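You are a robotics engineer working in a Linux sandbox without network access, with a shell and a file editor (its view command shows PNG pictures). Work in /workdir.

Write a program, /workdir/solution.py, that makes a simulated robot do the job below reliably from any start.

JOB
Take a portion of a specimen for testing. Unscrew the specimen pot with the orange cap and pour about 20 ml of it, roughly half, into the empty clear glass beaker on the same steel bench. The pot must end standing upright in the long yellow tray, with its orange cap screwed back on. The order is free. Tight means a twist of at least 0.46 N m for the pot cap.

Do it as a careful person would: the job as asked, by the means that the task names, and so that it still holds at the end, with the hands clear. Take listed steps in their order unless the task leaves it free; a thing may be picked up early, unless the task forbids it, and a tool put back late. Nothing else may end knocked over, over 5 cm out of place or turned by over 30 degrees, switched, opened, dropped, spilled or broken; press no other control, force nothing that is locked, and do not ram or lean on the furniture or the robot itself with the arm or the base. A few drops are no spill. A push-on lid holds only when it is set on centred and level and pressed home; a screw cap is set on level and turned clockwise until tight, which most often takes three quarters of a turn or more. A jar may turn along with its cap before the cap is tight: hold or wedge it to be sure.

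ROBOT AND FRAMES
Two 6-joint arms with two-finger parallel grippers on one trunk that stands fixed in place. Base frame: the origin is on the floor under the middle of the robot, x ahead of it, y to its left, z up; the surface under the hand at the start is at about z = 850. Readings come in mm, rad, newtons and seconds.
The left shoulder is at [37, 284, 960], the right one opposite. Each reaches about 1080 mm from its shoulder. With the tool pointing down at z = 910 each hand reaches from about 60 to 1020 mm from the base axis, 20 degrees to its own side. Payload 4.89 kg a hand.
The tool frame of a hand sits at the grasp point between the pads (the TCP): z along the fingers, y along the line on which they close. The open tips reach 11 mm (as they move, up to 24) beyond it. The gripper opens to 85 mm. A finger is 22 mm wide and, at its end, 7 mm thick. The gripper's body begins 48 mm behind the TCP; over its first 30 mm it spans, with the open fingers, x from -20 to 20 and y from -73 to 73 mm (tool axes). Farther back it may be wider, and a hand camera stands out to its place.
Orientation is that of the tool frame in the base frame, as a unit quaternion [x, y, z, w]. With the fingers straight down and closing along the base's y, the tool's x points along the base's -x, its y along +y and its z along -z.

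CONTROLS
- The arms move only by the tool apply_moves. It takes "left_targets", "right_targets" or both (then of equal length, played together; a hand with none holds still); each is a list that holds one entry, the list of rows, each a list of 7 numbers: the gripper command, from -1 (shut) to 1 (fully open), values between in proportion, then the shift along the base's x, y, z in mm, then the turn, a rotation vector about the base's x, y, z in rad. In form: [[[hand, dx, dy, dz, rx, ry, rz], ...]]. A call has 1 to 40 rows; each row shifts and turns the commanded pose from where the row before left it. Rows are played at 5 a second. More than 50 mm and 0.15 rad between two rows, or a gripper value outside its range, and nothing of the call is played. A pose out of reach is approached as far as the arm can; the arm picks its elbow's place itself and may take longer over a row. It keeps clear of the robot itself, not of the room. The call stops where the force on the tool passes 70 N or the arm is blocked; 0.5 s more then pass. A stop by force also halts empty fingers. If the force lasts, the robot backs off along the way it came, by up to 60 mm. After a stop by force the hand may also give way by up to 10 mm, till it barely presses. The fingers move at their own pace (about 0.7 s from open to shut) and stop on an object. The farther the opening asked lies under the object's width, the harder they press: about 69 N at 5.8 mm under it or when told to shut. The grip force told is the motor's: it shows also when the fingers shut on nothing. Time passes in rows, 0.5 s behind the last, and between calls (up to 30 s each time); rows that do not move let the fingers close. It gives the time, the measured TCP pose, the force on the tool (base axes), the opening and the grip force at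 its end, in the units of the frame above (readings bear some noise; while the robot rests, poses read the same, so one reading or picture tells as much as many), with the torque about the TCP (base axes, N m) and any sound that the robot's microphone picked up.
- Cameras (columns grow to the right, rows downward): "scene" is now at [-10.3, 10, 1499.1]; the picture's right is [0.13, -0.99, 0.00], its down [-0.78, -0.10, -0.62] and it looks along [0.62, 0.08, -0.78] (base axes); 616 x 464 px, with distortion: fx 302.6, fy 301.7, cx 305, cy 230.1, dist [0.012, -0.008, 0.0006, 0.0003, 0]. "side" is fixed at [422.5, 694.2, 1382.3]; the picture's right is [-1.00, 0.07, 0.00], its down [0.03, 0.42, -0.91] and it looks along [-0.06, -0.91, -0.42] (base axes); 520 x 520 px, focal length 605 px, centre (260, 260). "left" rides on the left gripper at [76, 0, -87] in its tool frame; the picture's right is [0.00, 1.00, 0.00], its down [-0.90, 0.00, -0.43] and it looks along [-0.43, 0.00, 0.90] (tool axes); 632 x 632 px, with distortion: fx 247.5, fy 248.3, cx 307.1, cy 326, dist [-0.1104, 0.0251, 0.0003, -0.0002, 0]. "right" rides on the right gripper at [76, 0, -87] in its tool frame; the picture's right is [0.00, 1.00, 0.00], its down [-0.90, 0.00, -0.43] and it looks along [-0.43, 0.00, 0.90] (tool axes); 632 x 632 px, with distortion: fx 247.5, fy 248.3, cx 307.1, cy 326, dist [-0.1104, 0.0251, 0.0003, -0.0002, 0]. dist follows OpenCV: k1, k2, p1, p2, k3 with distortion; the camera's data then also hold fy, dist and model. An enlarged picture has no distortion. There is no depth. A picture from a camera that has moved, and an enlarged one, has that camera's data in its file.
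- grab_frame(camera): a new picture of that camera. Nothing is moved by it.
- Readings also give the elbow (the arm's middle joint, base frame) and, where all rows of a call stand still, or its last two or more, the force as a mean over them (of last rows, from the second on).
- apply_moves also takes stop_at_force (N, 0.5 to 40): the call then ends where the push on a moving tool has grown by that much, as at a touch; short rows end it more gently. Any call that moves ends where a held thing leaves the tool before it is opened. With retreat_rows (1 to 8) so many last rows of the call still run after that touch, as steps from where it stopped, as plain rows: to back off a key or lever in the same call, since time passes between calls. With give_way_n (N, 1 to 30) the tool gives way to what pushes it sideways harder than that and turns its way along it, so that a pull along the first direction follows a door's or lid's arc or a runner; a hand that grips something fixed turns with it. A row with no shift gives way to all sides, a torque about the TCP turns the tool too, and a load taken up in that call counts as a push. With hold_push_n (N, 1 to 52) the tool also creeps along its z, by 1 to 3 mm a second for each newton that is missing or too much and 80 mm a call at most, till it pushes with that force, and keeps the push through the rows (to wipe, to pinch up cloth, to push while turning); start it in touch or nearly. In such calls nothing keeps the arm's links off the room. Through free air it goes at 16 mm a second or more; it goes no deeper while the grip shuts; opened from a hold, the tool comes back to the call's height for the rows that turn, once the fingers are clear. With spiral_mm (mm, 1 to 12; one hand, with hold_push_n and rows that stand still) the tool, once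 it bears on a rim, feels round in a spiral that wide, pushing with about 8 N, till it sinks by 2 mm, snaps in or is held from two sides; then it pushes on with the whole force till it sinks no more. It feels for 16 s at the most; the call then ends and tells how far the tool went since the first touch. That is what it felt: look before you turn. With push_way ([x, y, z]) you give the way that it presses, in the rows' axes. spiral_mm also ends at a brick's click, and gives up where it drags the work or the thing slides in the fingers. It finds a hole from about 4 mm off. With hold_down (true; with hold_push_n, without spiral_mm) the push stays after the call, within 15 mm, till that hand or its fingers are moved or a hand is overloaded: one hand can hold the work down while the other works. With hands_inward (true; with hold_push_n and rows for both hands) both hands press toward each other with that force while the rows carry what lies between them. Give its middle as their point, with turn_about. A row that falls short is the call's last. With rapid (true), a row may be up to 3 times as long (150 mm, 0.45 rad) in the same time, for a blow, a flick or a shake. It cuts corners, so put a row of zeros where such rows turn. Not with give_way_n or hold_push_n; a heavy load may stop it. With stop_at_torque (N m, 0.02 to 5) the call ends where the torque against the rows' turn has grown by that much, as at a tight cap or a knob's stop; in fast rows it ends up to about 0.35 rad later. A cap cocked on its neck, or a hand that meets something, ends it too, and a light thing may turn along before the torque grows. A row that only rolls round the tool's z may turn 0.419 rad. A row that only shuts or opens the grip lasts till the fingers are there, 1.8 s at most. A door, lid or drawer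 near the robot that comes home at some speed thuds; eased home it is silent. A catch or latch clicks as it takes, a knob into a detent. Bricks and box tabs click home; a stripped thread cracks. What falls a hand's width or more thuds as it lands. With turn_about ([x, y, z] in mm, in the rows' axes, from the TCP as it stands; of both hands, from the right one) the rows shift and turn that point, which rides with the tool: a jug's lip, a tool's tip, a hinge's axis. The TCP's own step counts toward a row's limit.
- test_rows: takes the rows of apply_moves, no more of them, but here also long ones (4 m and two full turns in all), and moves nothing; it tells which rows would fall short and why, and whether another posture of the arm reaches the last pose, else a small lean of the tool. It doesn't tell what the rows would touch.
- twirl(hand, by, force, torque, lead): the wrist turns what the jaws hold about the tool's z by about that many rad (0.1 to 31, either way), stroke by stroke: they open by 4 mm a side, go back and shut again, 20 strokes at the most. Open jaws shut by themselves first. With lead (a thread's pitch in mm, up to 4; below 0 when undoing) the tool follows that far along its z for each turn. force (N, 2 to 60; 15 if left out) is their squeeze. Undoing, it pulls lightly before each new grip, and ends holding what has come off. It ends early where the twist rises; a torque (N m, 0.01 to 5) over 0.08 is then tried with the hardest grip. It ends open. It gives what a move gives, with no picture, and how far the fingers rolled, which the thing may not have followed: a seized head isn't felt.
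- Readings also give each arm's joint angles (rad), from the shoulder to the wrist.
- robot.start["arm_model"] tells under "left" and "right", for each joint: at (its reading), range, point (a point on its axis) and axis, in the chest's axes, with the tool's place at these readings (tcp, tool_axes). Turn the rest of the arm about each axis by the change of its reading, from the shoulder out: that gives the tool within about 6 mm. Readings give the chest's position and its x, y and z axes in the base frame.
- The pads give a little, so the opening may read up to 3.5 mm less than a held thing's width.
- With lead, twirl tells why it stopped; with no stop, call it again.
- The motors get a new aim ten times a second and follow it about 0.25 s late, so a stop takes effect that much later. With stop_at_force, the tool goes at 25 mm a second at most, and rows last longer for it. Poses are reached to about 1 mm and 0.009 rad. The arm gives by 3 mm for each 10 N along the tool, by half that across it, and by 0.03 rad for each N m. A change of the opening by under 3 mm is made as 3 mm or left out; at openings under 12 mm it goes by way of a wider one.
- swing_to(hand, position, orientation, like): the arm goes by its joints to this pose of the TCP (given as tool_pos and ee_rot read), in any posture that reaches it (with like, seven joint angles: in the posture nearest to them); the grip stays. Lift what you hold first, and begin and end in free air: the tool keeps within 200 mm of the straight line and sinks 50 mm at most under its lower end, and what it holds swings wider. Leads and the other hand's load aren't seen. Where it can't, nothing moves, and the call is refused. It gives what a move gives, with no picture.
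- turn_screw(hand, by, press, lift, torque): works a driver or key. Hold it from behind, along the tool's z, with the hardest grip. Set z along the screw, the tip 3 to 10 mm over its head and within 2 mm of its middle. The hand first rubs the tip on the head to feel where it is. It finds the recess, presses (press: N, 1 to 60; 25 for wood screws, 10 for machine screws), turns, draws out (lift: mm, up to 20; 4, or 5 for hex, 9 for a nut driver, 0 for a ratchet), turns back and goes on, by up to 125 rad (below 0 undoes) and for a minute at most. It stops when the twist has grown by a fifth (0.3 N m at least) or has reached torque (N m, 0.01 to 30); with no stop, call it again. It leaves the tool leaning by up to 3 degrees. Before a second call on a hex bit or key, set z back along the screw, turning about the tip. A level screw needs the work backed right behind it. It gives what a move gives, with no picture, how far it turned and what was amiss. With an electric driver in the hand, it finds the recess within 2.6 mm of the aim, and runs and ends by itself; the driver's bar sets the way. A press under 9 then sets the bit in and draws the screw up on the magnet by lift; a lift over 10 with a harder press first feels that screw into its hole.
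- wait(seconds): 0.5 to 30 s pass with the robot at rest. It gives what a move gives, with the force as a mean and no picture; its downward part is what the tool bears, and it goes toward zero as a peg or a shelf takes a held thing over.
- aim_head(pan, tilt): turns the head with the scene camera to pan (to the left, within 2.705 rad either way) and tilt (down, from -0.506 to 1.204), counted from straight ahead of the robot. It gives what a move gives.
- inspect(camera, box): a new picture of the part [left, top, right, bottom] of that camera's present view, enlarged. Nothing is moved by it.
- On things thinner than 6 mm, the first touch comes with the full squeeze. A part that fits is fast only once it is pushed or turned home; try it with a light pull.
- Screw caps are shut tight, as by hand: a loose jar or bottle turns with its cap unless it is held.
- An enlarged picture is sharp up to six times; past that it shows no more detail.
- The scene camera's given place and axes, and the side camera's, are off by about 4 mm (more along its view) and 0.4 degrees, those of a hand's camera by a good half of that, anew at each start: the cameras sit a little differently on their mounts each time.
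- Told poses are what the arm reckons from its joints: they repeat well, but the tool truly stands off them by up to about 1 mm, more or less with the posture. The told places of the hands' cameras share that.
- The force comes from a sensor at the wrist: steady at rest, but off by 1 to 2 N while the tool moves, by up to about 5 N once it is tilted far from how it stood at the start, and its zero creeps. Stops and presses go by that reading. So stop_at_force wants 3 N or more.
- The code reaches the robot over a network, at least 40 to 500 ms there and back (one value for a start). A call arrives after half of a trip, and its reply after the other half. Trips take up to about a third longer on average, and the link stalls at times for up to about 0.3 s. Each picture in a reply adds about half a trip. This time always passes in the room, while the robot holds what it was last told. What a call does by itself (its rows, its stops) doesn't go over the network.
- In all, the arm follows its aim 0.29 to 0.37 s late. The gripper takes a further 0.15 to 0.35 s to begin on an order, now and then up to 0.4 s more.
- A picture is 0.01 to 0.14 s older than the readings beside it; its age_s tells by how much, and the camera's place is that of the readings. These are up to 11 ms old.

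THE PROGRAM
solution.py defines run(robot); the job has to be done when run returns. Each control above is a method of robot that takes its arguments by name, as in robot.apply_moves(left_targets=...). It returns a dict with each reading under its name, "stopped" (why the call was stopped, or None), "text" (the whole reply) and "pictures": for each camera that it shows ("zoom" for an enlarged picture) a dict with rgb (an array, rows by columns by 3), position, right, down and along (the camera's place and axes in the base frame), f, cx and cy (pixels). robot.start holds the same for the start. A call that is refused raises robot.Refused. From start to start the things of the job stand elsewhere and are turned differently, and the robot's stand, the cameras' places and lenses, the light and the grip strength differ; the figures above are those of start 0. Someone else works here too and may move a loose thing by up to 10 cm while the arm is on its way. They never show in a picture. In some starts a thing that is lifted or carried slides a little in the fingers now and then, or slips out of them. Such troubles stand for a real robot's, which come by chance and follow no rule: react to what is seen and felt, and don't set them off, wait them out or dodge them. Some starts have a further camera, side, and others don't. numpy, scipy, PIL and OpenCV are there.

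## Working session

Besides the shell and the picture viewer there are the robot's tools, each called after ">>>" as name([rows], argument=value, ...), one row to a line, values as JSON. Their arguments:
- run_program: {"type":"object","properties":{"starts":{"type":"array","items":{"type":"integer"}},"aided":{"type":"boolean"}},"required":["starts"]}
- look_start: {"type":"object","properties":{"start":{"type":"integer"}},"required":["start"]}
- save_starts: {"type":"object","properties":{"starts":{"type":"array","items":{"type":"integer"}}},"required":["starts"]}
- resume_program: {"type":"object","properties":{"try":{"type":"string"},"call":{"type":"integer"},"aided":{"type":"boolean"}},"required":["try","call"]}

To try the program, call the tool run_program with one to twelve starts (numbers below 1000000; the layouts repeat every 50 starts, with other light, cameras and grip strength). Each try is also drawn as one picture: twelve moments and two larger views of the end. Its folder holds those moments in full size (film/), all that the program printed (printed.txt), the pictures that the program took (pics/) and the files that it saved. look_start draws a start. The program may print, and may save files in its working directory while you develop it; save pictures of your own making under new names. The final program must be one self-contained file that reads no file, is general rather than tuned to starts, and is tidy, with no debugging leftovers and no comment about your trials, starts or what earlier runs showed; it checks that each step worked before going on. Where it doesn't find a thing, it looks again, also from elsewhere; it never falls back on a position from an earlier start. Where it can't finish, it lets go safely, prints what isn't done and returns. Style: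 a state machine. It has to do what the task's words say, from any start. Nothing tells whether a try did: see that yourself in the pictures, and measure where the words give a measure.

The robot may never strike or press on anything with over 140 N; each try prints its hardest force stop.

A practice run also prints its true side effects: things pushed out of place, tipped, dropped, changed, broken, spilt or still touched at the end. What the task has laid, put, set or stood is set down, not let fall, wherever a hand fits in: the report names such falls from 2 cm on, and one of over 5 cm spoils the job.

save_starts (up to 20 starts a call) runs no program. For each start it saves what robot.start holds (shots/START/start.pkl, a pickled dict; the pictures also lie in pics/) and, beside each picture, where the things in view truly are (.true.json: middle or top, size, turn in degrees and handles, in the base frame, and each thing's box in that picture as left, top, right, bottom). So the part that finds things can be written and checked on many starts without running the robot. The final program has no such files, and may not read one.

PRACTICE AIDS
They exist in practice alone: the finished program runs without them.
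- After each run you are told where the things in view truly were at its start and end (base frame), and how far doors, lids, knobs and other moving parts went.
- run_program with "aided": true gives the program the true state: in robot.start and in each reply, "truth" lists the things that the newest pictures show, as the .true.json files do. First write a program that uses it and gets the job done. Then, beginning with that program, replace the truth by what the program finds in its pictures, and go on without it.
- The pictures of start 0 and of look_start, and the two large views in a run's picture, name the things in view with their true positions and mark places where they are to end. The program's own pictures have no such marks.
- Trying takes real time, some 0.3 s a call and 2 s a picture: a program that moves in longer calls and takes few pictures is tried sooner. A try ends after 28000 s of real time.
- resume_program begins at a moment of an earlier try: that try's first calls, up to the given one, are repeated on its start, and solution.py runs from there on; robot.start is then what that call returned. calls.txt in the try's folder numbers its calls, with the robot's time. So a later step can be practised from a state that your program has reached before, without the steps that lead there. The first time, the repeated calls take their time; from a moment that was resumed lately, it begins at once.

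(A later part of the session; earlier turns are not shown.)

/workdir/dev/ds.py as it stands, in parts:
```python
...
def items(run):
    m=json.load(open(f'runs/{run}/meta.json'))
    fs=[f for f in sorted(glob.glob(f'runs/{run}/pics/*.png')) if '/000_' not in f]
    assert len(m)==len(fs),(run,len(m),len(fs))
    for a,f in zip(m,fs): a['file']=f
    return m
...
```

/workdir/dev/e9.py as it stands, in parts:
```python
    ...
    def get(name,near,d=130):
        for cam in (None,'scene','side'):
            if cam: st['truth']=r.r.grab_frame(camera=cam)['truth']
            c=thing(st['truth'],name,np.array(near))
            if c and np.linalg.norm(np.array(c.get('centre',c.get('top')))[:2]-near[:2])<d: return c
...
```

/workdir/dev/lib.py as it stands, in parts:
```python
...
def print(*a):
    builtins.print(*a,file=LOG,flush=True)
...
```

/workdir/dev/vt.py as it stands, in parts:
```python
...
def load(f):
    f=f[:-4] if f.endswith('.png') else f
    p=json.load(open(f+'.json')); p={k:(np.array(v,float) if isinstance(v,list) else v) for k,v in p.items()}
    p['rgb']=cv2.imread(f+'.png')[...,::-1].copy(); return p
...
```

```bash
cd /workdir && cat dev/lib.py dev/e9.py
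```

```text
import numpy as np, cv2, pickle, time
from scipy.spatial.transform import Rotation as Rot

def proj(pic, P):
    P=np.atleast_2d(P)-pic['position']
    z=P@pic['along']; x=P@pic['right']/z; y=P@pic['down']/z
    if 'dist' in pic:
        k1,k2,p1,p2,k3=pic['dist']; r2=x*x+y*y; k=1+k1*r2+k2*r2*r2+k3*r2**3
        x,y=x*k+2*p1*x*y+p2*(r2+2*x*x), y*k+p1*(r2+2*y*y)+2*p2*x*y
    return np.stack([pic['cx']+pic['f']*x, pic['cy']+pic.get('fy',pic['f'])*y],1)

def frame(z,x):
    z=np.array(z,float); z/=np.linalg.norm(z); x=np.array(x,float); x-=z*(x@z); x/=np.linalg.norm(x)
    return np.stack([x,np.cross(z,x),z],1)

class R:
    def __init__(s,robot):
        s.r=robot; s.last=robot.start; s.n=0
        s.grip={h:(1.0 if robot.start[h+'_opening']>80 and robot.start[h+'_grasp_force']<5 else -1.0) for h in('left','right')}
    def call(s,name,**k):
        t=time.time()
        o=getattr(s.r,name)(**k)
        if 'left_tool_pos' in o: s.last=o
        return o
    def pose(s,h):
        return np.array(s.last[h+'_tool_pos'],float), Rot.from_quat(s.last[h+'_ee_rot']).as_matrix()
    def rows(s,h,p,Rm=None,step=40,astep=0.14,n=None):
        p0,R0=s.pose(h)
        d=np.array(p,float)-p0; w=np.zeros(3) if Rm is None else Rot.from_matrix(Rm@R0.T).as_rotvec()
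        if n is None: n=int(max(1,np.ceil(np.linalg.norm(d)/step),np.ceil(np.linalg.norm(w)/astep)))
        return [[s.grip[h],*(d/n).tolist(),*(w/n).tolist()] for _ in range(n)]
    def play(s,h,rows,**k):
        for i in range(0,len(rows),40):
            o=s.call('apply_moves',**{h+'_targets':[rows[i:i+40]]},**k)
            if o['stopped']: print('STOPPED',o['stopped']); break
        return o
    def move(s,h,p,Rm=None,step=40,astep=0.14,**k):
        return s.play(h,s.rows(h,p,Rm,step,astep),**k)
    def setgrip(s,h,g,n=1):
        s.grip[h]=g
        return s.play(h,[[g,0,0,0,0,0,0]]*n)
    def show(s,tag,h=None):
        o=s.last
        for hh in ([h] if h else ['left','right']):
            print(tag,hh,'t',o['time'],'p',o[hh+'_tool_pos'],'q',o[hh+'_ee_rot'],'F',o[hh+'_force'],'T',o[hh+'_torque'],'op',o[hh+'_opening'],o[hh+'_grasp_force'],'j',o[hh+'_joint angles'],o.get('stopped'))
    def zoom(s,cam,pic,P,half):
        u,v=proj(pic,P)[0]
        o=s.call('inspect',camera=cam,box=[int(u-half),int(v-half),int(u+half),int(v+half)])
        return o
def thing(truth,name,near=None):
    c=[t for t in truth if t['name']==name]
    if near is not None: c.sort(key=lambda t:np.linalg.norm(np.array(t.get('centre',t.get('top')))[:2]-near[:2]))
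    return c[0] if c else None
BASE={'left':np.array([60,420.]),'right':np.array([60,-420.])}
def plane_yaw(h,P):
    d=np.array(P[:2])-BASE[h]; s=1 if h=='left' else -1
    return np.arctan2(d[1],d[0])+s*np.arcsin(134/np.linalg.norm(d))
def hand_R(yaw,pitch):
    u=np.array([np.cos(yaw),np.sin(yaw),0]); e=np.array([0,0,1.])
    return frame(u*np.cos(pitch)-e*np.sin(pitch), -u*np.sin(pitch)-e*np.cos(pitch))
def tr(o,names=('specimen pot','pot cap')):
    for t in o.get('truth',[]):
        if t['name'] in names and t['centre'][1]<200: print('   T',{k:v for k,v in t.items() if k not in('size',)})
def pc(o):
    s=''
    for t in o.get('truth',[]):
        if t['name'] in ('specimen pot','pot cap') and (t['centre'][1]<200 or t['centre'][2]>940): s+=' %s%s y%d t%d z%s'%(t['name'][:4],[int(v) for v in t['centre']],t['yaw'],t['tilt'],[int(v) for v in t['foot_top_z']])
    return s
import builtins
LOG=open('log.txt','w')
def print(*a):
    builtins.print(*a,file=LOG,flush=True)
def inhand(r,h,name):
    p,Rm=r.pose(h)
    c=[t for t in r.last.get('truth',[]) if t['name']==name and np.linalg.norm(np.array(t['centre'])-p)<60]
    if not c: return name[:4]+' unseen'
    t=c[0]
    ax=-Rm[:,0] if name[0]=='s' else -Rm[:,2]
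    return '%s %s tilt %d (hand %.1f) yaw %d'%(name[:4],np.round(Rm.T@(np.array(t['centre'])-p),1).tolist(),t['tilt'],np.degrees(np.arccos(np.clip(ax[2],-1,1))),t['yaw'])
import json
def run(robot):
    r=R(robot); meta=[]; st={'tag':'start','truth':robot.start['truth'],'seen':{},'hand':{}}
    call0=r.call
    def call(name,**k):
        o=call0(name,**k)
        st['truth']=o['truth']; r.last['truth']=o['truth']
        if o['pictures']:
            meta.append({'tag':st['tag'],'kind':list(o['pictures'])[0],'cam':k.get('camera'),'truth':o['truth'],'read':{a:b for a,b in r.last.items() if a.startswith(('left_','right_','time'))}})
            json.dump(meta,open('meta.json','w'))
        if 'left_tool_pos' in o:
            for t in o['truth']:
                if t['name'] in('lab beaker','drip tray'):
                    c=np.array(t.get('centre',t.get('top')))
                    if np.linalg.norm(st['seen'].get(t['name'],c+9)-c)>2: print(o['time'],st['tag'],'AT',t['name'],c,t['yaw']); st['seen'][t['name']]=c
            for h in ('left','right'):
                if not 25<o[h+'_opening']<45: continue
                nm='pot cap' if o[h+'_opening']>37 else 'specimen pot'
                p,Rm=r.pose(h); c=[t for t in o['truth'] if t['name']==nm and np.linalg.norm(np.array(t['centre'])-p)<60]
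                if c:
                    v=Rm.T@(np.array(c[0]['centre'])-p)
                    if np.linalg.norm(st['hand'].get(h,v+9)-v)>1.8: print(o['time'],st['tag'],'IN',h,inhand(r,h,nm),o[h+'_opening'],o[h+'_grasp_force']); st['hand'][h]=v
            ex=[l for l in o['text'].split('\n') if 'sound' in l or 'hear' in l]
            if ex or o['stopped']: print(o['time'],st['tag'],ex,(o['stopped'] or '')[:110])
            if o['stopped'] and ('left the' in o['stopped'] or 'slip' in o['stopped'] or 'lost' in o['stopped']): raise Lost()
        return o
    class Lost(Exception): pass
    r.call=call
    def tag(t): st['tag']=t
    def get(name,near,d=130):
        for cam in (None,'scene','side'):
            if cam: st['truth']=r.r.grab_frame(camera=cam)['truth']
            c=thing(st['truth'],name,np.array(near))
            if c and np.linalg.norm(np.array(c.get('centre',c.get('top')))[:2]-near[:2])<d: return c
    def shot(cam,P=None,half=70):
        p=r.call('grab_frame',camera=cam)['pictures'][cam]
        if P is not None: r.zoom(cam,p,P,half)
        return p
    def exact(h,p,Rm=None):
        r.move(h,p,Rm); r.play(h,r.rows(h,p,Rm)+[[r.grip[h],0,0,0,0,0,0]]*2)
    def roll(h,to):
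        d=to-(1 if h=='left' else -1)*r.last[h+'_joint angles'][-1]; n=int(abs(d)/0.35)+1
        r.play(h,[[r.grip[h],0,0,0,0,0,d/n]]*n)
    def held(h,lo):
        if r.last[h+'_opening']<lo: raise Lost()
    def job():
        r.call('aim_head',pan=0.0,tilt=0.9); tag('survey'); sp=shot('scene',[450,-30,880],150)
        P=np.array(min([t for t in st['truth'] if t['name']=='specimen pot'],key=lambda t:t['centre'][1])['centre'])
        B=np.array(get('lab beaker',np.array([400,-120,0]),400)['centre'])
        H,C=('left','right') if B[1]<-20 else ('right','left'); sg=1 if H=='right' else -1
        var=int(B[0])%4; DL,SP,DW=[(6,0.015,4),(6,0.06,1.4),(14,0.03,2.4),(14,0.06,1.4)][var]
        print('holder',H,P,B,'variant',var)
        S=np.array([390,0,1170.]); ya=sg*np.radians(58); u=np.array([np.cos(ya),np.sin(ya),0])
        tag('park'); r.move(H,[420,-sg*260,1230]); r.move(C,[P[0],P[1],1220]); r.grip[C]=0.55
        for z in (1030,965):
            tag('above'); r.move(C,[P[0],P[1],z]); shot(C,[P[0],P[1],918],80)
            P2=np.array(get('specimen pot',P)['centre']); print('pot',P2) if np.linalg.norm(P2-P)>2 else None; P=P2
        r.move(C,[P[0],P[1],965]); r.move(C,[P[0],P[1],925],step=15,stop_at_force=15)
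        tag('grip'); r.setgrip(C,-1); cp=shot(C,r.pose(C)[0]-[0,0,10],70)
        tag('lift'); r.move(C,[P[0],P[1],1160],step=25); held(C,30)
        tag('carry'); r.move(C,S+[0,0,45.5],step=25); held(C,30)
        def gauge(level,psis):
            tag('gauge'); r.move(H,S-80*u+[0,0,76-30+level],hand_R(ya,0)); hp=None
            for psi in psis:
                r.move(C,S+[0,0,45.5],hand_R(psi,np.pi/2)); held(C,30)
                if hp is None: hp=shot(H)
                r.zoom(H,hp,S+[0,0,8],80)
        r.move(H,S-140*u+[0,0,96],hand_R(ya,0))
        gauge(50,[ya,ya-sg*np.pi/2,ya-sg*np.pi*0.99])
        tag('incap'); shot(C,r.pose(C)[0]-[0,0,10],70)
        tag('hold'); r.move(H,S-80*u); r.move(H,S,hand_R(ya,0),step=20); r.setgrip(H,-1)
        r.setgrip(C,0.25); tag('opencap'); roll(C,0.24); shot(C,r.pose(C)[0]-[0,0,10],70); roll(C,-2.9); shot(C,r.pose(C)[0]-[0,0,10],70); r.setgrip(C,-1)
        tag('unscrew')
        r.play(C,[[-1,0,0,0,0,0,0.08]]*5); print('break',r.last[C+'_torque'],r.last[C+'_grasp_force'])
        r.play(C,[[-1,0,0,0.3*3/6.28,0,0,0.3]]*18)
        pl,Rl=r.pose(C); ph,Rh0=r.pose(H)
        o=r.move(C,pl+[0,0,20],step=4,stop_at_force=8)
        if o['stopped']: print('cap not free'); return
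        r.move(C,pl+[0,0,60]); tag('capref'); shot(C,r.pose(C)[0]-[0,0,10],70); tag('potref'); shot(H,r.pose(H)[0],85)
        v0=Rh0.T@(np.array(get('specimen pot',S)['centre'])-ph)
        tag('capaway'); r.move(C,pl+[0,sg*120,80]); held(C,30)
        tag('tobeaker')
        B=np.array(get('lab beaker',B)['centre']); B[2]=945
        a=plane_yaw(H,B); w=np.array([np.cos(a),np.sin(a),0]); lip=np.array([-38.2,0,17])
        def pose(th,extra=0):
            t=np.radians(th); Rm=hand_R(a,t)
            drop=max(min(68*np.cos(t),(35.5+DL)/np.tan(t)),49*np.cos(t)+6*np.sin(t))
            return B+DL*w+[0,0,drop+7+extra]-Rm@lip,Rm
        r.move(H,*pose(25,110),step=20,astep=0.06); held(H,25); tag('beaker'); shot(H,B,90)
        B=np.array(get('lab beaker',B)['centre']); B[2]=945
        r.move(H,*pose(33,40),step=15,astep=0.04); tag('beaker2'); hp=shot(H,B,90); tag('pot33'); r.zoom(H,hp,r.pose(H)[0],85)
        B=np.array(get('lab beaker',B)['centre']); B[2]=945
        tag('pour'); r.move(H,*pose(42),step=8,astep=0.03); held(H,25); tag('pot42'); shot(H,r.pose(H)[0],85); shot('scene',B,60)
        def arc(t0,t1,sp):
            n=int(np.ceil(abs(np.radians(t1-t0))/sp)); ps=[pose(t) for t in np.linspace(t0,t1,n+1)]
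            return [[-1,*(q[0]-p[0]).tolist(),*Rot.from_matrix(q[1]@p[1].T).as_rotvec().tolist()] for p,q in zip(ps,ps[1:])]
        tag('pour'); r.play(H,arc(42,71,SP)+[[-1,0,0,0,0,0,0]]*int(DW*5)+(arc(71,42,0.14) if var else [])); held(H,25)
        tag('pottop'); shot(H,r.pose(H)[0],85); print('TOP',inhand(r,H,'specimen pot'))
        tag('back'); r.move(H,*pose(38),step=10,astep=0.06); r.call('wait',seconds=1); r.move(H,*pose(25,110),step=20,astep=0.06)
        r.move(H,ph,Rh0,step=20,astep=0.06); exact(H,ph,Rh0); held(H,25); tag('potback'); shot(H,r.pose(H)[0],85)
        tag('recap'); t=get('specimen pot',S); v=r.pose(H)[1].T@(np.array(t['centre'])-r.pose(H)[0])
        if np.linalg.norm(v-v0)>1.6:
            Rh=hand_R(ya,-np.radians(t['tilt'])*np.sign(v[2]-v0[2])); exact(H,ph+Rh0@v0-Rh@v,Rh)
        r.move(C,pl+[0,0,60]); exact(C,pl+[0,0,12],Rl); held(C,30); tag('capback'); shot(C,r.pose(C)[0]-[0,0,10],70); tag('seat')
        o=r.move(C,pl+[0,0,-6],Rl,step=2,stop_at_force=4); print('touch',r.pose(C)[0]-pl,pc(r.last))
        o=r.play(C,[[-1,0,0,0,0,0,0]]*3,hold_push_n=8,spiral_mm=4) if r.pose(C)[0][2]-pl[2]>2 else o; print('spiral',r.pose(C)[0]-pl,o.get('the %s tool went since the first touch'%C),pc(r.last))
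        tag('screw'); o=r.play(C,[[-1,0,0,0,0,0,-0.14]]*38,stop_at_torque=0.25,hold_push_n=4); print('screw',r.pose(C)[0]-pl,o[C+'_joint angles'][-1],o[C+'_torque'],pc(o))
        for k in range(10):
            o=r.play(C,[[-1,0,0,0,0,0,-0.05]]); print('  tq',o[C+'_joint angles'][-1],o[C+'_torque'][2],pc(o))
            if o[C+'_torque'][2]>0.72: break
        tag('release'); r.setgrip(C,0.25); roll(C,1.5); r.setgrip(C,-1); r.setgrip(H,1); r.move(H,r.pose(H)[0]-80*u,step=20); held(C,30)
        psi=plane_yaw(C,S); gauge(27,[psi,psi-1.6])
        tag('park2'); r.move(H,S-140*u+[0,0,96]); r.move(H,[420,-sg*260,1230],hand_R(0,np.pi/2))
        tag('after'); shot('scene',B-[0,0,85]-30*w,50)
        t=get('drip tray',np.array([570,30,0]),300); T=np.array(t['top']); y=np.radians(t['yaw']); psi=(y+np.pi/2-plane_yaw(C,T)+np.pi/2)%np.pi-np.pi/2+plane_yaw(C,T); d=np.array([np.cos(psi),np.sin(psi),0])
        tag('tray'); r.move(C,T+60*d+[0,0,300],hand_R(psi,np.pi/2),step=25); held(C,30); shot(C)
        r.move(C,T+[0,0,160],step=25); held(C,30); tag('tray2'); shot(C,r.pose(C)[0]-[0,0,10],70)
        T=np.array(get('drip tray',T)['top']); tag('place'); r.move(C,T+[0,0,160]); r.move(C,T+[0,0,65],step=5,stop_at_force=4); print('placed',r.pose(C)[0],pc(r.last))
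        r.setgrip(C,0.5); r.move(C,T+[0,0,200],step=25); tag('final'); shot(C)
    try: job()
    except Lost:
        print('LOST',st['tag'],r.last['time'],r.last['text'].split('\n')[-2:]); r.show('lost'); r.call('wait',seconds=2); tag('lost')
        for cam in('left','right','scene'): shot(cam); print(pc({'truth':st['truth']}))
```

```bash
cd /workdir && cat dev/t_cap.py dev/ds.py dev/vt.py && time python3 dev/t_cap.py 0 6 | tail -70; cat runs/012_start12/log.txt; ls runs/012_start12
```

```text
import sys,time; sys.path.insert(0,'dev')
from ds import *
import vision as V
from scipy.spatial.transform import Rotation as Rot
np.set_printoptions(precision=1,suppress=True)
for r in (R11+R12)[int(sys.argv[1]):int(sys.argv[2])]:
    print(r)
    for a in items(r):
        if a['kind']!='zoom' or a['tag'] not in('above','grip','incap','opencap','capref','capback','tray2'): continue
        v=V.View(load(a['file'])); h=a['cam']; p=np.array(a['read'][h+'_tool_pos']); Rm=Rot.from_quat(a['read'][h+'_ee_rot']).as_matrix()
        c=min([np.array(t['centre']) for t in a['truth'] if t['name']=='pot cap'],key=lambda c:np.linalg.norm(c-p))
        t0=time.time(); o=V.fit_cap(v,c+[2,-2,1],may_lean=True); t1=time.time()-t0; i=V.fit_cap.info; o2=V.fit_cap(v,c+[2,-2,1])
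        if o is None or o2 is None: print('  ',a['tag'],'FAIL',i); continue
        print('  %-8s'%a['tag'],'tool',Rm.T@(o[0]-p),'lean',np.degrees(Rm.T@o[1][:,2])[:2],'| fixed',Rm.T@(o2[0]-p),'err',Rm.T@(o2[0]-c),'%.2f %d %.2fs'%(*i,t1))
import json,glob,sys,os
sys.path.insert(0,os.path.dirname(__file__))
from vt import *
def items(run):
    m=json.load(open(f'runs/{run}/meta.json'))
    fs=[f for f in sorted(glob.glob(f'runs/{run}/pics/*.png')) if '/000_' not in f]
    assert len(m)==len(fs),(run,len(m),len(fs))
    for a,f in zip(m,fs): a['file']=f
    return m
R11=[f'011_start{k}' for k in (2,3,4,6,7,8)]
R12=[f'012_start{k}' for k in range(10,22)]
RUNS=R12
def sel(tag,kind,runs=RUNS):
    return [a for r in runs for a in items(r) if a['tag']==tag and (a['kind']=='zoom')==(kind=='zoom')]
if __name__=='__main__':
    print(' '.join(a['file'] for t in sys.argv[2:] for a in sel(t,sys.argv[1])))
import numpy as np, cv2, json, glob, os
def load(f):
    f=f[:-4] if f.endswith('.png') else f
    p=json.load(open(f+'.json')); p={k:(np.array(v,float) if isinstance(v,list) else v) for k,v in p.items()}
    p['rgb']=cv2.imread(f+'.png')[...,::-1].copy(); return p
def proj(pic, P):
    P=np.asarray(P,float)-pic['position']
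    z=P@pic['along']; x=P@pic['right']/z; y=P@pic['down']/z
    if 'dist' in pic:
        k1,k2,p1,p2,k3=pic['dist']; r2=x*x+y*y; k=1+k1*r2+k2*r2*r2+k3*r2**3
        x,y=x*k+2*p1*x*y+p2*(r2+2*x*x), y*k+p1*(r2+2*y*y)+2*p2*x*y
    return np.stack([pic['cx']+pic['f']*x, pic['cy']+pic.get('fy',pic['f'])*y],-1)
def rect(pic,O,ex,ey,xs,ys):
    P=np.array(O,float)+xs[None,:,None]*ex+ys[:,None,None]*ey
    uv=proj(pic,P).astype(np.float32)
    return cv2.remap(pic['rgb'],uv[...,0],uv[...,1],cv2.INTER_LINEAR)
def sideview(pic,O,s=10,w=26,lo=-6,hi=76,grid=True):
    d=np.array(O,float)-pic['position']; d[2]=0; d/=np.linalg.norm(d); ex=np.array([d[1],-d[0],0])
    im=rect(pic,O,ex,np.array([0,0,1.]),np.arange(-w,w,1/s),np.arange(hi,lo,-1/s))[...,::-1].copy()
    if grid:
        for z in range(0,hi,5):
            y=int((hi-z)*s); cv2.line(im,(0,y),(25,y),(0,255,0),1); cv2.putText(im,str(z),(26,y+4),0,0.4,(0,255,0),1)
        for x in range(-20,21,5):
            u=int((x+w)*s); cv2.line(im,(u,im.shape[0]-20),(u,im.shape[0]),(0,255,0),1)
    return im
011_start2
  above    tool [ -4.1  -0.4 118.7] lean [2.6 0.2] | fixed [ -4.2  -0.4 118.6] err [-4.7 -0.3  3. ] 1.00 110 0.05s
  above    tool [-4.8  0.  52.6] lean [ 1.4 -0.3] | fixed [-4.7  0.1 52.2] err [-4.2 -0.2  2.6] 1.00 121 0.04s
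  grip     tool [-4.   0.2 13.9] lean [ 0.5 -0. ] | fixed [-3.9  0.2 13.7] err [-3.9  0.1  3.1] 0.79 105 0.05s
  incap    tool [-3.9 -0.7 13.4] lean [-0.1  0.1] | fixed [-3.9 -0.7 13.3] err [-5.1  0.3  2.8] 0.74 104 0.04s
  opencap  tool [-4.9 -0.9 13.4] lean [ 0.1 -0.2] | fixed [-4.9 -0.9 13.4] err [-4.3  0.6  2. ] 0.97 90 0.05s
  opencap  tool [-3.9  0.3 13.7] lean [0.3 0.1] | fixed [-3.8  0.3 13.5] err [-4.3 -1.1  2. ] 0.97 94 0.04s
  capref   tool [-4.3 -0.2 13.6] lean [-0.2  0.3] | fixed [-4.3 -0.2 13.6] err [-4.7 -0.5  2.2] 0.74 99 0.04s
  capback  tool [-3.7 -0.  13.8] lean [-0.1  0. ] | fixed [-3.8  0.  13.9] err [-3.9 -0.5  2.9] 0.72 95 0.04s
  tray2    tool [-5.4 -0.1 14.5] lean [-0.   0.1] | fixed [-5.4 -0.1 14.5] err [-4.1  0.4  3.4] 0.78 106 0.04s
011_start3
  above    tool [  0.8   3.3 117.6] lean [ 0.3 -0.3] | fixed [  0.8   3.3 117.6] err [0.4 2.3 2.4] 1.00 118 0.06s
  above    tool [ 0.4  2.2 52.1] lean [ 0.8 -0.1] | fixed [ 0.5  2.2 51.9] err [0.8 2.2 1.9] 1.00 112 0.05s
  grip     tool [ 1.5  2.4 12.5] lean [ 0.1 -0.1] | fixed [ 1.5  2.4 12.4] err [1.1 2.5 2.2] 0.78 83 0.05s
  incap    tool [ 0.6  2.9 11.7] lean [-0.  0.] | fixed [ 0.6  2.9 11.7] err [0.8 2.5 1.3] 0.72 86 0.04s
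  opencap  tool [ 1.1  2.1 12. ] lean [-0.  -0.1] | fixed [ 1.1  2.1 12. ] err [1.4 2.5 1.6] 0.99 93 0.05s
  opencap  tool [ 0.3  2.2 12.2] lean [0.6 0.9] | fixed [ 0.4  2.2 12. ] err [0.1 2.  1.6] 0.97 97 0.05s
  capref   tool [ 0.2  2.2 12.2] lean [-0.5  0.4] | fixed [ 0.   2.2 12.4] err [0.6 2.1 1.7] 0.74 98 0.04s
  capback  tool [ 0.1  2.  12.2] lean [-0.5  0.4] | fixed [-0.1  2.  12.6] err [-0.2  1.5  1.6] 0.76 96 0.04s
  tray2    tool [ 0.5  2.6 13. ] lean [ 0.  -0.3] | fixed [ 0.5  2.6 13. ] err [1.  2.1 1.4] 0.76 65 0.05s
011_start4
  above    tool [  3.2  -0.5 114.5] lean [1.2 0.4] | fixed [  3.1  -0.6 114.5] err [ 3.   0.2 -0.3] 1.00 111 0.06s
  above    tool [ 3.4 -0.1 50.3] lean [ 0.9 -0. ] | fixed [ 3.4 -0.1 50.1] err [ 2.9  0.3 -0.7] 1.00 127 0.04s
  grip     tool [ 2.3  0.5 10.4] lean [0.1 0.2] | fixed [ 2.3  0.5 10.4] err [ 3.2  0.6 -0.1] 0.73 95 0.05s
  incap    tool [ 2.2 -0.4 10.1] lean [0.1 0.2] | fixed [ 2.2 -0.5 10.1] err [ 2.8 -0.5 -1.3] 0.78 105 0.04s
  opencap  tool [ 3.4  0.1 10.8] lean [-0.6  0.4] | fixed [ 3.2  0.1 11. ] err [ 3.3  0.7 -0.8] 0.92 118 0.05s
  opencap  tool [ 2.2  0.3 10.2] lean [-0.3 -0.9] | fixed [ 2.2  0.3 10.3] err [ 2.1 -0.5 -1.2] 0.83 107 0.04s
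  capref   tool [ 1.9  0.3 10.4] lean [-0.1 -0. ] | fixed [ 1.9  0.3 10.4] err [ 2.6  0.1 -1.2] 0.69 110 0.04s
  capback  tool [ 2.   0.3 10.4] lean [-0.  -0.1] | fixed [ 2.   0.4 10.4] err [ 2.5  0.7 -0.7] 0.69 119 0.04s
  tray2    tool [ 2.3  0.4 11.8] lean [1.3 1.1] | fixed [ 2.6  0.3 11.4] err [ 2.9  0.5 -0.9] 0.75 87 0.05s
011_start6
  above    tool [  0.4  -0.1 114.5] lean [ 0.2 -0.2] | fixed [  0.4  -0.1 114.5] err [-0.1 -0.2 -0.8] 1.00 121 0.04s
  above    tool [ 0.1  0.4 49.3] lean [ 0.6 -0.3] | fixed [ 0.2  0.4 49.1] err [ 0.6 -0.2 -1.3] 1.00 108 0.04s
  grip     tool [ 0.6 -0.1  9.7] lean [ 0.3 -0.2] | fixed [ 0.7 -0.1  9.6] err [ 0.9  0.3 -1.1] 0.76 92 0.04s
  incap    tool [ 2.1 -1.2  9.1] lean [-0.1 -0.1] | fixed [ 2.  -1.2  9.3] err [ 2.1 -1.3 -1.7] 0.70 88 0.04s
  opencap  tool [ 1.2 -0.8  9.2] lean [-0.3  0.1] | fixed [ 1.1 -0.8  9.4] err [ 1.1 -1.  -1.7] 0.97 84 0.05s
  opencap  tool [2.6 0.3 9.5] lean [0.7 0.2] | fixed [2.7 0.3 9.2] err [ 2.8  0.4 -1.8] 0.99 81 0.05s
  capref   tool [ 3.3 -0.2  9.3] lean [0.1 0.1] | fixed [ 3.2 -0.2  9.4] err [ 2.8 -0.5 -1.3] 0.74 90 0.04s
  capback  tool [2.8 0.2 9.4] lean [ 0.2 -0.1] | fixed [2.8 0.2 9.5] err [ 3.5  0.  -1.7] 0.71 88 0.04s
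  tray2    tool [ 1.9 -1.2 10. ] lean [ 0.6 -0.8] | fixed [ 2.  -1.1  9.7] err [ 2.3 -0.8 -1. ] 0.78 75 0.04s
011_start7
  above    tool [  2.5   0.4 113.9] lean [0.  0.4] | fixed [  2.5   0.4 113.8] err [ 2.4  0.6 -1.5] 0.98 106 0.05s
  above    tool [ 1.6  1.3 48.2] lean [ 1.  -0.1] | fixed [ 1.7  1.3 48. ] err [ 2.1  0.8 -1.9] 1.00 101 0.04s
  grip     tool [1.9 0.5 9. ] lean [-0.3  0.6] | fixed [1.8 0.5 9.2] err [ 1.9  0.2 -1.5] 0.78 88 0.04s
  incap    tool [ 2.  -0.5  8.7] lean [-0.2  0.3] | fixed [ 2.  -0.5  8.8] err [ 0.5 -0.6 -2.3] 0.72 83 0.05s
  opencap  tool [ 3.1 -0.8  9.3] lean [-0.8  0.1] | fixed [ 3.  -0.8  9.5] err [ 1.2  0.6 -2. ] 1.00 87 0.05s
  opencap  tool [0.8 0.3 9.6] lean [-0.8  0.4] | fixed [0.7 0.3 9.8] err [ 2.2 -1.1 -1.9] 0.97 81 0.05s
  capref   tool [ 0.1 -0.8  7.8] lean [-1.1  0.2] | fixed [-0.2 -0.8  8.3] err [ 2.1 -0.9 -2. ] 0.69 83 0.04s
  capback  tool [ 0.2 -0.5  8. ] lean [-0.9  0.1] | fixed [ 0.  -0.5  8.3] err [ 1.7 -0.8 -1.7] 0.68 88 0.04s
  tray2    tool [1.5 0.4 8.7] lean [-0.4 -0.5] | fixed [1.4 0.4 8.9] err [ 1.9  0.8 -1.9] 0.75 80 0.04s
011_start8
  above    tool [ -2.7  -0.6 119. ] lean [ 1.  -0.1] | fixed [ -2.8  -0.6 118.9] err [-2.5 -1.3  3.4] 1.00 103 0.04s
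  above    tool [-2.5 -1.7 53.3] lean [ 1.  -0.3] | fixed [-2.4 -1.7 53. ] err [-2.6 -1.3  3.3] 1.00 96 0.03s
  grip     tool [-2.4 -1.2 13.9] lean [ 0.2 -0.1] | fixed [-2.4 -1.2 13.8] err [-2.8 -1.1  3.6] 0.72 91 0.04s
  incap    tool [-2.5 -2.3 13.5] lean [-0.3 -0.3] | fixed [-2.6 -2.2 13.6] err [-1.9 -3.1  2.9] 0.69 88 0.04s
  opencap  tool [-2.5 -1.4 13.9] lean [-0.3 -0.5] | fixed [-2.6 -1.3 14. ] err [-2.1 -2.3  3.5] 0.96 89 0.05s
  opencap  tool [ 0.1 -1.7 13.6] lean [ 0.1 -0. ] | fixed [ 0.1 -1.7 13.7] err [-1.2 -1.5  3.1] 1.00 89 0.04s
  capref   tool [-0.7 -2.3 13.8] lean [-0.1  0.2] | fixed [-0.8 -2.3 14. ] err [-0.1 -1.8  2.6] 0.76 86 0.04s
  capback  tool [-0.4 -2.  14. ] lean [-0.2  0. ] | fixed [-0.5 -2.  14.2] err [-0.7 -2.2  3.3] 0.76 85 0.04s
  tray2    tool [-2.5 -1.  14.6] lean [0.3 0.5] | fixed [-2.5 -1.  14.4] err [-2.6 -1.8  3.2] 0.79 84 0.04s
1.4 start AT lab beaker [ 362. -269.  897.] -67.0
1.4 start AT drip tray [580.  40. 854.] 90.0
holder left [445. 100. 884.] [ 362. -269.  897.] variant 2
18.3 grip IN right pot  [0.6, -0.4, 10.1] tilt 0 (hand 0.1) yaw 90 41.5 55.7
46.0 hold IN left spec [-4.8, -0.6, 0.7] tilt 0 (hand 0.4) yaw -150 34.3 56.6
57.6 unscrew IN left spec [-5.1, 0.8, -2.1] tilt 0 (hand 0.4) yaw -131 33.1 57.0
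57.6 unscrew IN right pot  [-0.4, 0.8, 11.7] tilt 0 (hand 0.4) yaw -129 41.3 55.9
break [-0.02, 0.03, -0.85] 55.9
72.4 tobeaker IN left spec [-4.6, -0.1, -6.0] tilt 20 (hand 25.1) yaw -129 32.9 57.4
TOP spec [-4.8, 0.2, -5.9] tilt 37 (hand 42.2) yaw -131
98.0 back IN left spec [-5.4, -0.5, -8.0] tilt 7 (hand 0.2) yaw -130 32.9 56.4
104.4 recap IN right pot  [0.5, 1.0, 9.7] tilt 0 (hand 0.3) yaw 178 40.8 55.2
110.2 seat [] stopped in row 7 (right hand): the force on the tool changed by as much as was asked; the commanded pose now l
STOPPED stopped in row 7 (right hand): the force on the tool changed by as much as was asked; the commanded pose now lies on the row's line, as far along as the tool got
touch [0.5 0.1 4.2]  spec[389, 1, 1172] y-130 t1 z[1138, 1207] pot [390, 0, 1213] y179 t0 z[1206, 1219]
116.3 seat [] stopped in row 3 (right hand): it sank and bears again, or is held from two sides; the commanded pose is now t
STOPPED stopped in row 3 (right hand): it sank and bears again, or is held from two sides; the commanded pose is now the measured one
spiral [-1.4  1.5 -4. ] [-1.9, 1.3, -6.4]  spec[389, 1, 1171] y-130 t1 z[1137, 1205] pot [388, 1, 1205] y179 t1 z[1198, 1212]
123.7 screw [] stopped in row 34 (right hand): the torque grew by the amount asked; the commanded pose is now the measured on
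STOPPED stopped in row 34 (right hand): the torque grew by the amount asked; the commanded pose is now the measured one
screw [-0.9  0.6 -7.5] 1.513 [-0.05, -0.12, -0.46]  spec[389, 1, 1170] y-129 t1 z[1136, 1205] pot [388, 1, 1201] y-74 t1 z[1194, 1208]
  tq 1.538 0.2  spec[388, 1, 1170] y-131 t1 z[1136, 1204] pot [388, 1, 1201] y-75 t1 z[1194, 1208]
  tq 1.587 0.52  spec[389, 1, 1170] y-131 t1 z[1136, 1204] pot [388, 1, 1201] y-78 t1 z[1194, 1208]
  tq 1.642 0.6  spec[389, 1, 1170] y-131 t1 z[1136, 1204] pot [388, 1, 1201] y-81 t1 z[1194, 1208]
  tq 1.695 0.71  spec[388, 1, 1170] y-131 t1 z[1136, 1204] pot [388, 1, 1201] y-84 t1 z[1194, 1208]
  tq 1.744 0.81  spec[388, 1, 1170] y-132 t1 z[1136, 1204] pot [388, 1, 1201] y-87 t1 z[1194, 1208]
143.3 gauge IN right pot  [-0.5, -0.9, 10.1] tilt 1 (hand 0.4) yaw -171 40.8 56.8
166.0 place [] stopped in row 19 (right hand): the force on the tool changed by as much as was asked; the commanded pose now 
STOPPED stopped in row 19 (right hand): the force on the tool changed by as much as was asked; the commanded pose now lies on the row's line, as far along as the tool got
placed [580.   39.9 928.9]  spec[580, 39, 888] y106 t1 z[854, 923] pot [581, 39, 919] y151 t1 z[912, 926]
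calls.txt
film
film.png
log.txt
meta.json
pics
printed.txt
solution.py
real	0m5.618s
user	0m5.533s
sys	0m0.124s
```

View /workdir/start0/pics/000_scene.png

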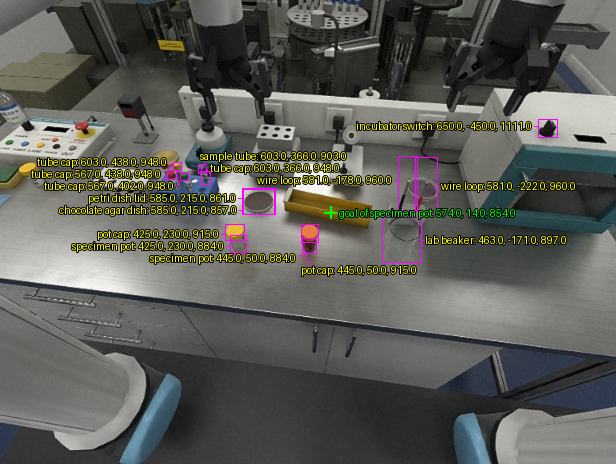

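```bash
cd /workdir && grep -n "38\.4\|37\.6\|29\.5\|45\.5" dev/*.py | cut -c1-220; cat dev/t_lab.py dev/t_bk.py | cut -c1-260; python3 - <<'E'
import glob,json,numpy as np,pickle
D={}
for f in sorted(glob.glob('shots/*/pics/000_scene.true.json')):
    T=json.load(open(f)); T=T if isinstance(T,list) else T.get('things',T)
    P=lambda t:np.array(t.get('centre',t.get('top')))
    tr=[t for t in T if t['name']=='drip tray']
    if not tr: continue
    c=P(tr[0])
    for t in T:
        if t is tr[0]: continue
        D.setdefault(t['name'],[]).append((np.linalg.norm((P(t)-c)[:2]),P(t)[2]))
for k,v in D.items(): print(k,np.round(min(v)))
s=pickle.load(open(glob.glob('shots/*/start.pkl')[0],'rb')); print(s.keys()); print({k:(v if k!='rgb' else v.shape) for k,v in s['pictures']['left'].items()})
print([ (np.round(pickle.load(open(f,'rb'))['left_tool_pos']).tolist(),np.round(pickle.load(open(f,'rb'))['right_tool_pos']).tolist()) for f in glob.glob('shots/*/start.pkl')[:12]])
E
python3 -c "
import cv2,glob
for f in sorted(glob.glob('/workdir/runs/012_start12/pics/*.png'))[:9]: print(f,cv2.imread(f).shape)"
```

```text
dev/e6.py:41:    tag('carry'); r.move(C,S+[0,0,45.5],step=25)
dev/e6.py:45:        if k==2: r.move(C,S+[0,0,45.5],hand_R(ya,np.pi/2))
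dev/e6.py:46:        r.move(C,S+[0,0,45.5],hand_R(psi,np.pi/2))
dev/e8.py:60:        tag('carry'); r.move(C,S+[0,0,45.5],step=25); held(C,30)
dev/e8.py:64:                r.move(C,S+[0,0,45.5],hand_R(psi,np.pi/2)); held(C,30)
dev/e9.py:61:        tag('carry'); r.move(C,S+[0,0,45.5],step=25); held(C,30)
dev/e9.py:65:                r.move(C,S+[0,0,45.5],hand_R(psi,np.pi/2)); held(C,30)
import sys,time; sys.path.insert(0,'dev')
from ds import *
import vision as V
from scipy.spatial.transform import Rotation as Rot
np.set_printoptions(precision=1,suppress=True)
MA=np.array([[0,1,0],[-0.9025,0,-0.4308],[-0.4308,0,0.9025]]).T
def toolview(f,e):
    v=V.View(load(f)); v.origin=np.array([75.8,0,-87.2])-e; v.axes=MA; return v
ims=[]; caps=[]
for r in (R11+R12)[int(sys.argv[1]):int(sys.argv[2])]:
    it=[a for a in items(r) if a['kind']=='zoom']
    g=[a for a in it if a['tag']=='gauge']
    if not g: continue
    es=[]
    for a in g[1:2]:
        v=V.View(load(a['file'])); h=a['cam']; p=np.array(a['read'][h+'_tool_pos']); Rm=Rot.from_quat(a['read'][h+'_ee_rot']).as_matrix()
        c=min([np.array(t['centre']) for t in a['truth'] if t['name']=='pot cap'],key=lambda c:np.linalg.norm(c-p))
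        V.fit_cap(v,c); o=V.fit_cap.raw
        d=load(a['file'])['rgb'][...,::-1].copy(); [cv2.circle(d,(int(x),int(y)),1,c,-1) for P,c in zip(V.fit_cap.dbg,((0,255,0),(255,0,0))) for x,y in P]; caps.append(d[380:]); es.append(Rm.T@(o[0]-c) if o else np.full(3,np.nan)); print('  e',es[-1],'%.2f'%V.
    e=np.nanmean(es,0); print(' ',r)
    for a in it:
        if not a['tag'].startswith('pot') or a['cam']=='scene': continue
        h=a['cam']; p=np.array(a['read'][h+'_tool_pos']); Rm=Rot.from_quat(a['read'][h+'_ee_rot']).as_matrix()
        t=min([t for t in a['truth'] if t['name']=='specimen pot'],key=lambda t:np.linalg.norm(t['centre']-p))
        tc=Rm.T@(t['centre']-p); v=toolview(a['file'],e)
        if a['tag']=='potref':
            ax=np.array([[0,0,-1],[0,-1,0],[-1,0,0.]]).T; T=V.LabelTracker(v,tc-34*ax[:,2],ax); continue
        t0=time.time(); o=T.locate(v); ims.append(np.vstack([T.prints[0.25],T._unwrap(T._grey(v,0.25),v,T.state,0.25)]))
        if o is None: print('   FAIL',a['tag'],T.info); continue
        print('   %-8s'%a['tag'],T.state,'c err',o[0]+34*o[1][:,2]-tc,'tilt %.1f true %d'%(np.degrees(np.arccos((Rm@o[1][:,2])[2])),t['tilt']),'%.2f %.1fs'%(T.info,time.time()-t0))

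im=np.hstack(ims[:16]); cv2.imwrite('view/a.png',np.clip(128+im/im.std()*45,0,255).astype(np.uint8))
import sys,time,re; sys.path.insert(0,'dev')
from ds import *
import vision as V
np.set_printoptions(precision=1,suppress=True)
def second(P,low):
    m=V.find_beaker.map.copy(); st=1 if m.shape[0]>250 else 0.5; cv2.circle(m,(int((P[0]-low[0])/st),int((P[1]-low[1])/st)),int(10/st),0,-1); return m.max()
def one(f,truth,wide,cap=False,tray=False):
    v=V.View(load(f)); B=[t for t in truth if t['name']=='lab beaker']; s=''
    if B and wide is not None:
        B=np.array(B[0]['centre']); low,high=((180,-480),(760,420)) if wide else (B[:2]-50,B[:2]+50)
        t0=time.time(); P,sc=V.find_beaker(v,low,high); s='%s %.2f/%.2f'%(P[:2]-B[:2],sc,second(P,low))
    if cap:
        c=V.find_cap(v,914.5); C=min([np.array(t['centre']) for t in truth if t['name']=='pot cap'],key=lambda c:c[1]); C=C if C[1]<200 else C+[20,-180,0]; s+=' cap %s'%(None if c is None else c[:2]-C[:2])
    if tray:
        t0=time.time(); o=V.find_tray(v); T=[t for t in truth if t['name']=='drip tray'][0]; y=np.radians(T['yaw'])
        s+=' tray '+('None' if o is None else '%s %.1f %.2f %.1fs'%((V.turn(-y*V.UP)@(o[0]-T['top']))[:2],np.degrees(V.wrap(o[1]-y,np.pi)),V.find_tray.info,time.time()-t0))
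    return s
if sys.argv[1]=='shots':
  for n in range(40):
    f=glob.glob(f'shots/{n}/pics/*scene.png')[0]; t=json.load(open(f[:-4]+'.true.json')); t=t['things'] if isinstance(t,dict) else t
    print(n,one(f,t,True,True,True))
else:
  for r in R11+R12:
    s=r[4:]
    for a in items(r):
        if sys.argv[1]=='survey' and a['tag']=='survey' and a['kind']=='zoom': s+=' '+one(a['file'],a['truth'],True,True,True)
        if sys.argv[1]=='hand' and a['tag'] in('beaker','beaker2') and a['kind']=='zoom': s+=' | '+one(a['file'],a['truth'],False)
        if sys.argv[1]=='hand' and a['tag']=='beaker' and a['kind']!='zoom': s+=' | '+one(a['file'],a['truth'],True)
        if sys.argv[1]=='hand' and a['tag']=='tray': s+=' | '+one(a['file'],a['truth'],None,False,True)
    print(s)
specimen pot [101. 884.]
lab beaker [108. 897.]
pot cap [101. 915.]
incubator switch [ 411. 1111.]
wire loop [122. 960.]
tube cap [303. 948.]
petri dish lid [193. 861.]
sample tube [303. 903.]
chocolate agar dish [201. 857.]
loop stand [150. 872.]
block heater switch [250. 911.]
yellow drip tray [  1. 871.]
steriliser switch [ 99. 897.]
incubator door [504. 981.]
purple agar dish [276. 857.]
loop steriliser [191. 936.]
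dict_keys(['stopped', 'text', 'time', 'left_tool_pos', 'left_ee_rot', 'left_force', 'left_torque', 'left_opening', 'left_grasp_force', 'left_joint angles', 'left_elbow', 'right_tool_pos', 'right_ee_rot', 'right_force', 'right_torque', 'right_opening', 'right_grasp_force', 'right_joint angles', 'right_elbow', 'chest position', 'chest axes', 'head pan, tilt', 'pictures', 'arm_model'])
{'position': array([ 364.7,  176.4, 1314.7]), 'right': array([-2.e-03,  1.e+00,  8.e-04]), 'down': array([0.9029, 0.0015, 0.4299]), 'along': array([ 0.4299,  0.0016, -0.9029]), 'f': 247.5, 'cx': 307.1, 'cy': 326.0, 'fy': 248.3, 'dist': array([-0.1104,  0.0251,  0.0003, -0.0002,  0.    ]), 'model': 'radial', 'age_s': 0.021, 'rgb': (632, 632, 3)}
[([440.0, 177.0, 1228.0], [441.0, -175.0, 1250.0]), ([372.0, 110.0, 1258.0], [532.0, -178.0, 1193.0]), ([438.0, 182.0, 1245.0], [371.0, -114.0, 1263.0]), ([482.0, 285.0, 1252.0], [471.0, -59.0, 1185.0]), ([558.0, 347.0, 1186.0], [452.0, -147.0, 1236.0]), ([426.0, 207.0, 1248.0], [432.0, -195.0, 1241.0]), ([450.0, 334.0, 1257.0], [461.0, -114.0, 1198.0]), ([363.0, 139.0, 1279.0], [510.0, -234.0, 1215.0]), ([447.0, 339.0, 1251.0], [384.0, -58.0, 1212.0]), ([415.0, 230.0, 1255.0], [437.0, -184.0, 1236.0]), ([466.0, 312.0, 1245.0], [471.0, -55.0, 1176.0]), ([528.0, 190.0, 1198.0], [506.0, -241.0, 1201.0])]
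/workdir/runs/012_start12/pics/000_left.png (632, 632, 3)
/workdir/runs/012_start12/pics/000_right.png (632, 632, 3)
/workdir/runs/012_start12/pics/000_scene.png (464, 616, 3)
/workdir/runs/012_start12/pics/000_side.png (520, 520, 3)
/workdir/runs/012_start12/pics/002_scene.png (464, 616, 3)
/workdir/runs/012_start12/pics/003_zoom.png (462, 616, 3)
/workdir/runs/012_start12/pics/008_right.png (632, 632, 3)
/workdir/runs/012_start12/pics/009_zoom.png (632, 632, 3)
/workdir/runs/012_start12/pics/011_right.png (632, 632, 3)
```

```bash
cd /workdir && python3 - <<'E'
import glob,json,numpy as np,pickle
np.set_printoptions(precision=0,suppress=True)
P=lambda t:np.array(t.get('centre',t.get('top')))
for n in range(40):
    T=json.load(open(glob.glob(f'shots/{n}/pics/000_scene.true.json')[0])); T=T if isinstance(T,list) else T.get('things',T)
    tr=[t for t in T if t['name']=='drip tray'][0]; c=P(tr)
    if n==0:
        for t in T:
            if t['name'] in('wire loop','loop stand','loop steriliser','steriliser switch'): print(t)
    s=''
    for nm in('wire loop','lab beaker','loop steriliser'):
        d=[(P(t)-c)[:2] for t in T if t['name']==nm]
        if d:
            d=min(d,key=np.linalg.norm)
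            if np.linalg.norm(d)<(230 if nm[1]=='o' else 170): s+=' %s %s'%(nm,d)
    if s: print(n,c[:2],tr['yaw'],s)
E
```

```text
{'name': 'wire loop', 'centre': [581.0, -222.0, 960.0], 'size': [8.0, 8.0, 204.0], 'yaw': 90.0, 'tilt': 4, 'foot_top_z': [858.0, 1062.0], 'box': [415, 157, 437, 211]}
{'name': 'wire loop', 'centre': [581.0, -178.0, 960.0], 'size': [8.0, 8.0, 204.0], 'yaw': 90.0, 'tilt': 4, 'foot_top_z': [858.0, 1062.0], 'box': [398, 156, 417, 210]}
1 [653.  34.] 109.0  wire loop [ -22. -162.]
3 [507. -48.] -12.0  wire loop [  74. -130.]
4 [579.  54.] 88.0  lab beaker [-97. -64.]
6 [526.  39.] 0.0  lab beaker [-108. -119.]
7 [580. -10.] 90.0  wire loop [   1. -168.]
8 [630.  40.] 90.0  wire loop [   1. -168.] lab beaker [-101. -121.]
9 [567. -12.] -89.0  wire loop [  14. -166.]
11 [596. -18.] -73.0  wire loop [ -15. -160.]
12 [580.  40.] 90.0  wire loop [   1. -168.]
13 [474.  26.] -3.0  wire loop [  57. -154.]
14 [544.  -3.] 12.0  wire loop [  37. -125.]
16 [630. -10.] 90.0  wire loop [   1. -168.]
17 [580.  90.] 90.0  wire loop [   1. -168.]
18 [551.  30.] -99.0  wire loop [  30. -158.]
19 [579.  31.] -90.0  wire loop [   2. -159.]
20 [579.  13.] 169.0  wire loop [  52. -141.]
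22 [580.  40.] 90.0  wire loop [   1. -168.]
24 [580.  40.] 90.0  wire loop [   1. -168.]
25 [524.   3.] -14.0  wire loop [  57. -131.]
26 [540. -13.] -25.0  wire loop [  41. -115.]
28 [486.   2.] 5.0  wire loop [  45. -130.]
29 [630.  40.] 90.0  wire loop [   1. -168.] lab beaker [-104.  -29.]
32 [530.  40.] 90.0  wire loop [   1. -168.]
35 [521. -41.] 166.0  wire loop [  60. -137.]
37 [580.  40.] 90.0  wire loop [   1. -168.]
39 [580. -10.] 90.0  wire loop [   1. -168.] loop steriliser [190. -20.]
```

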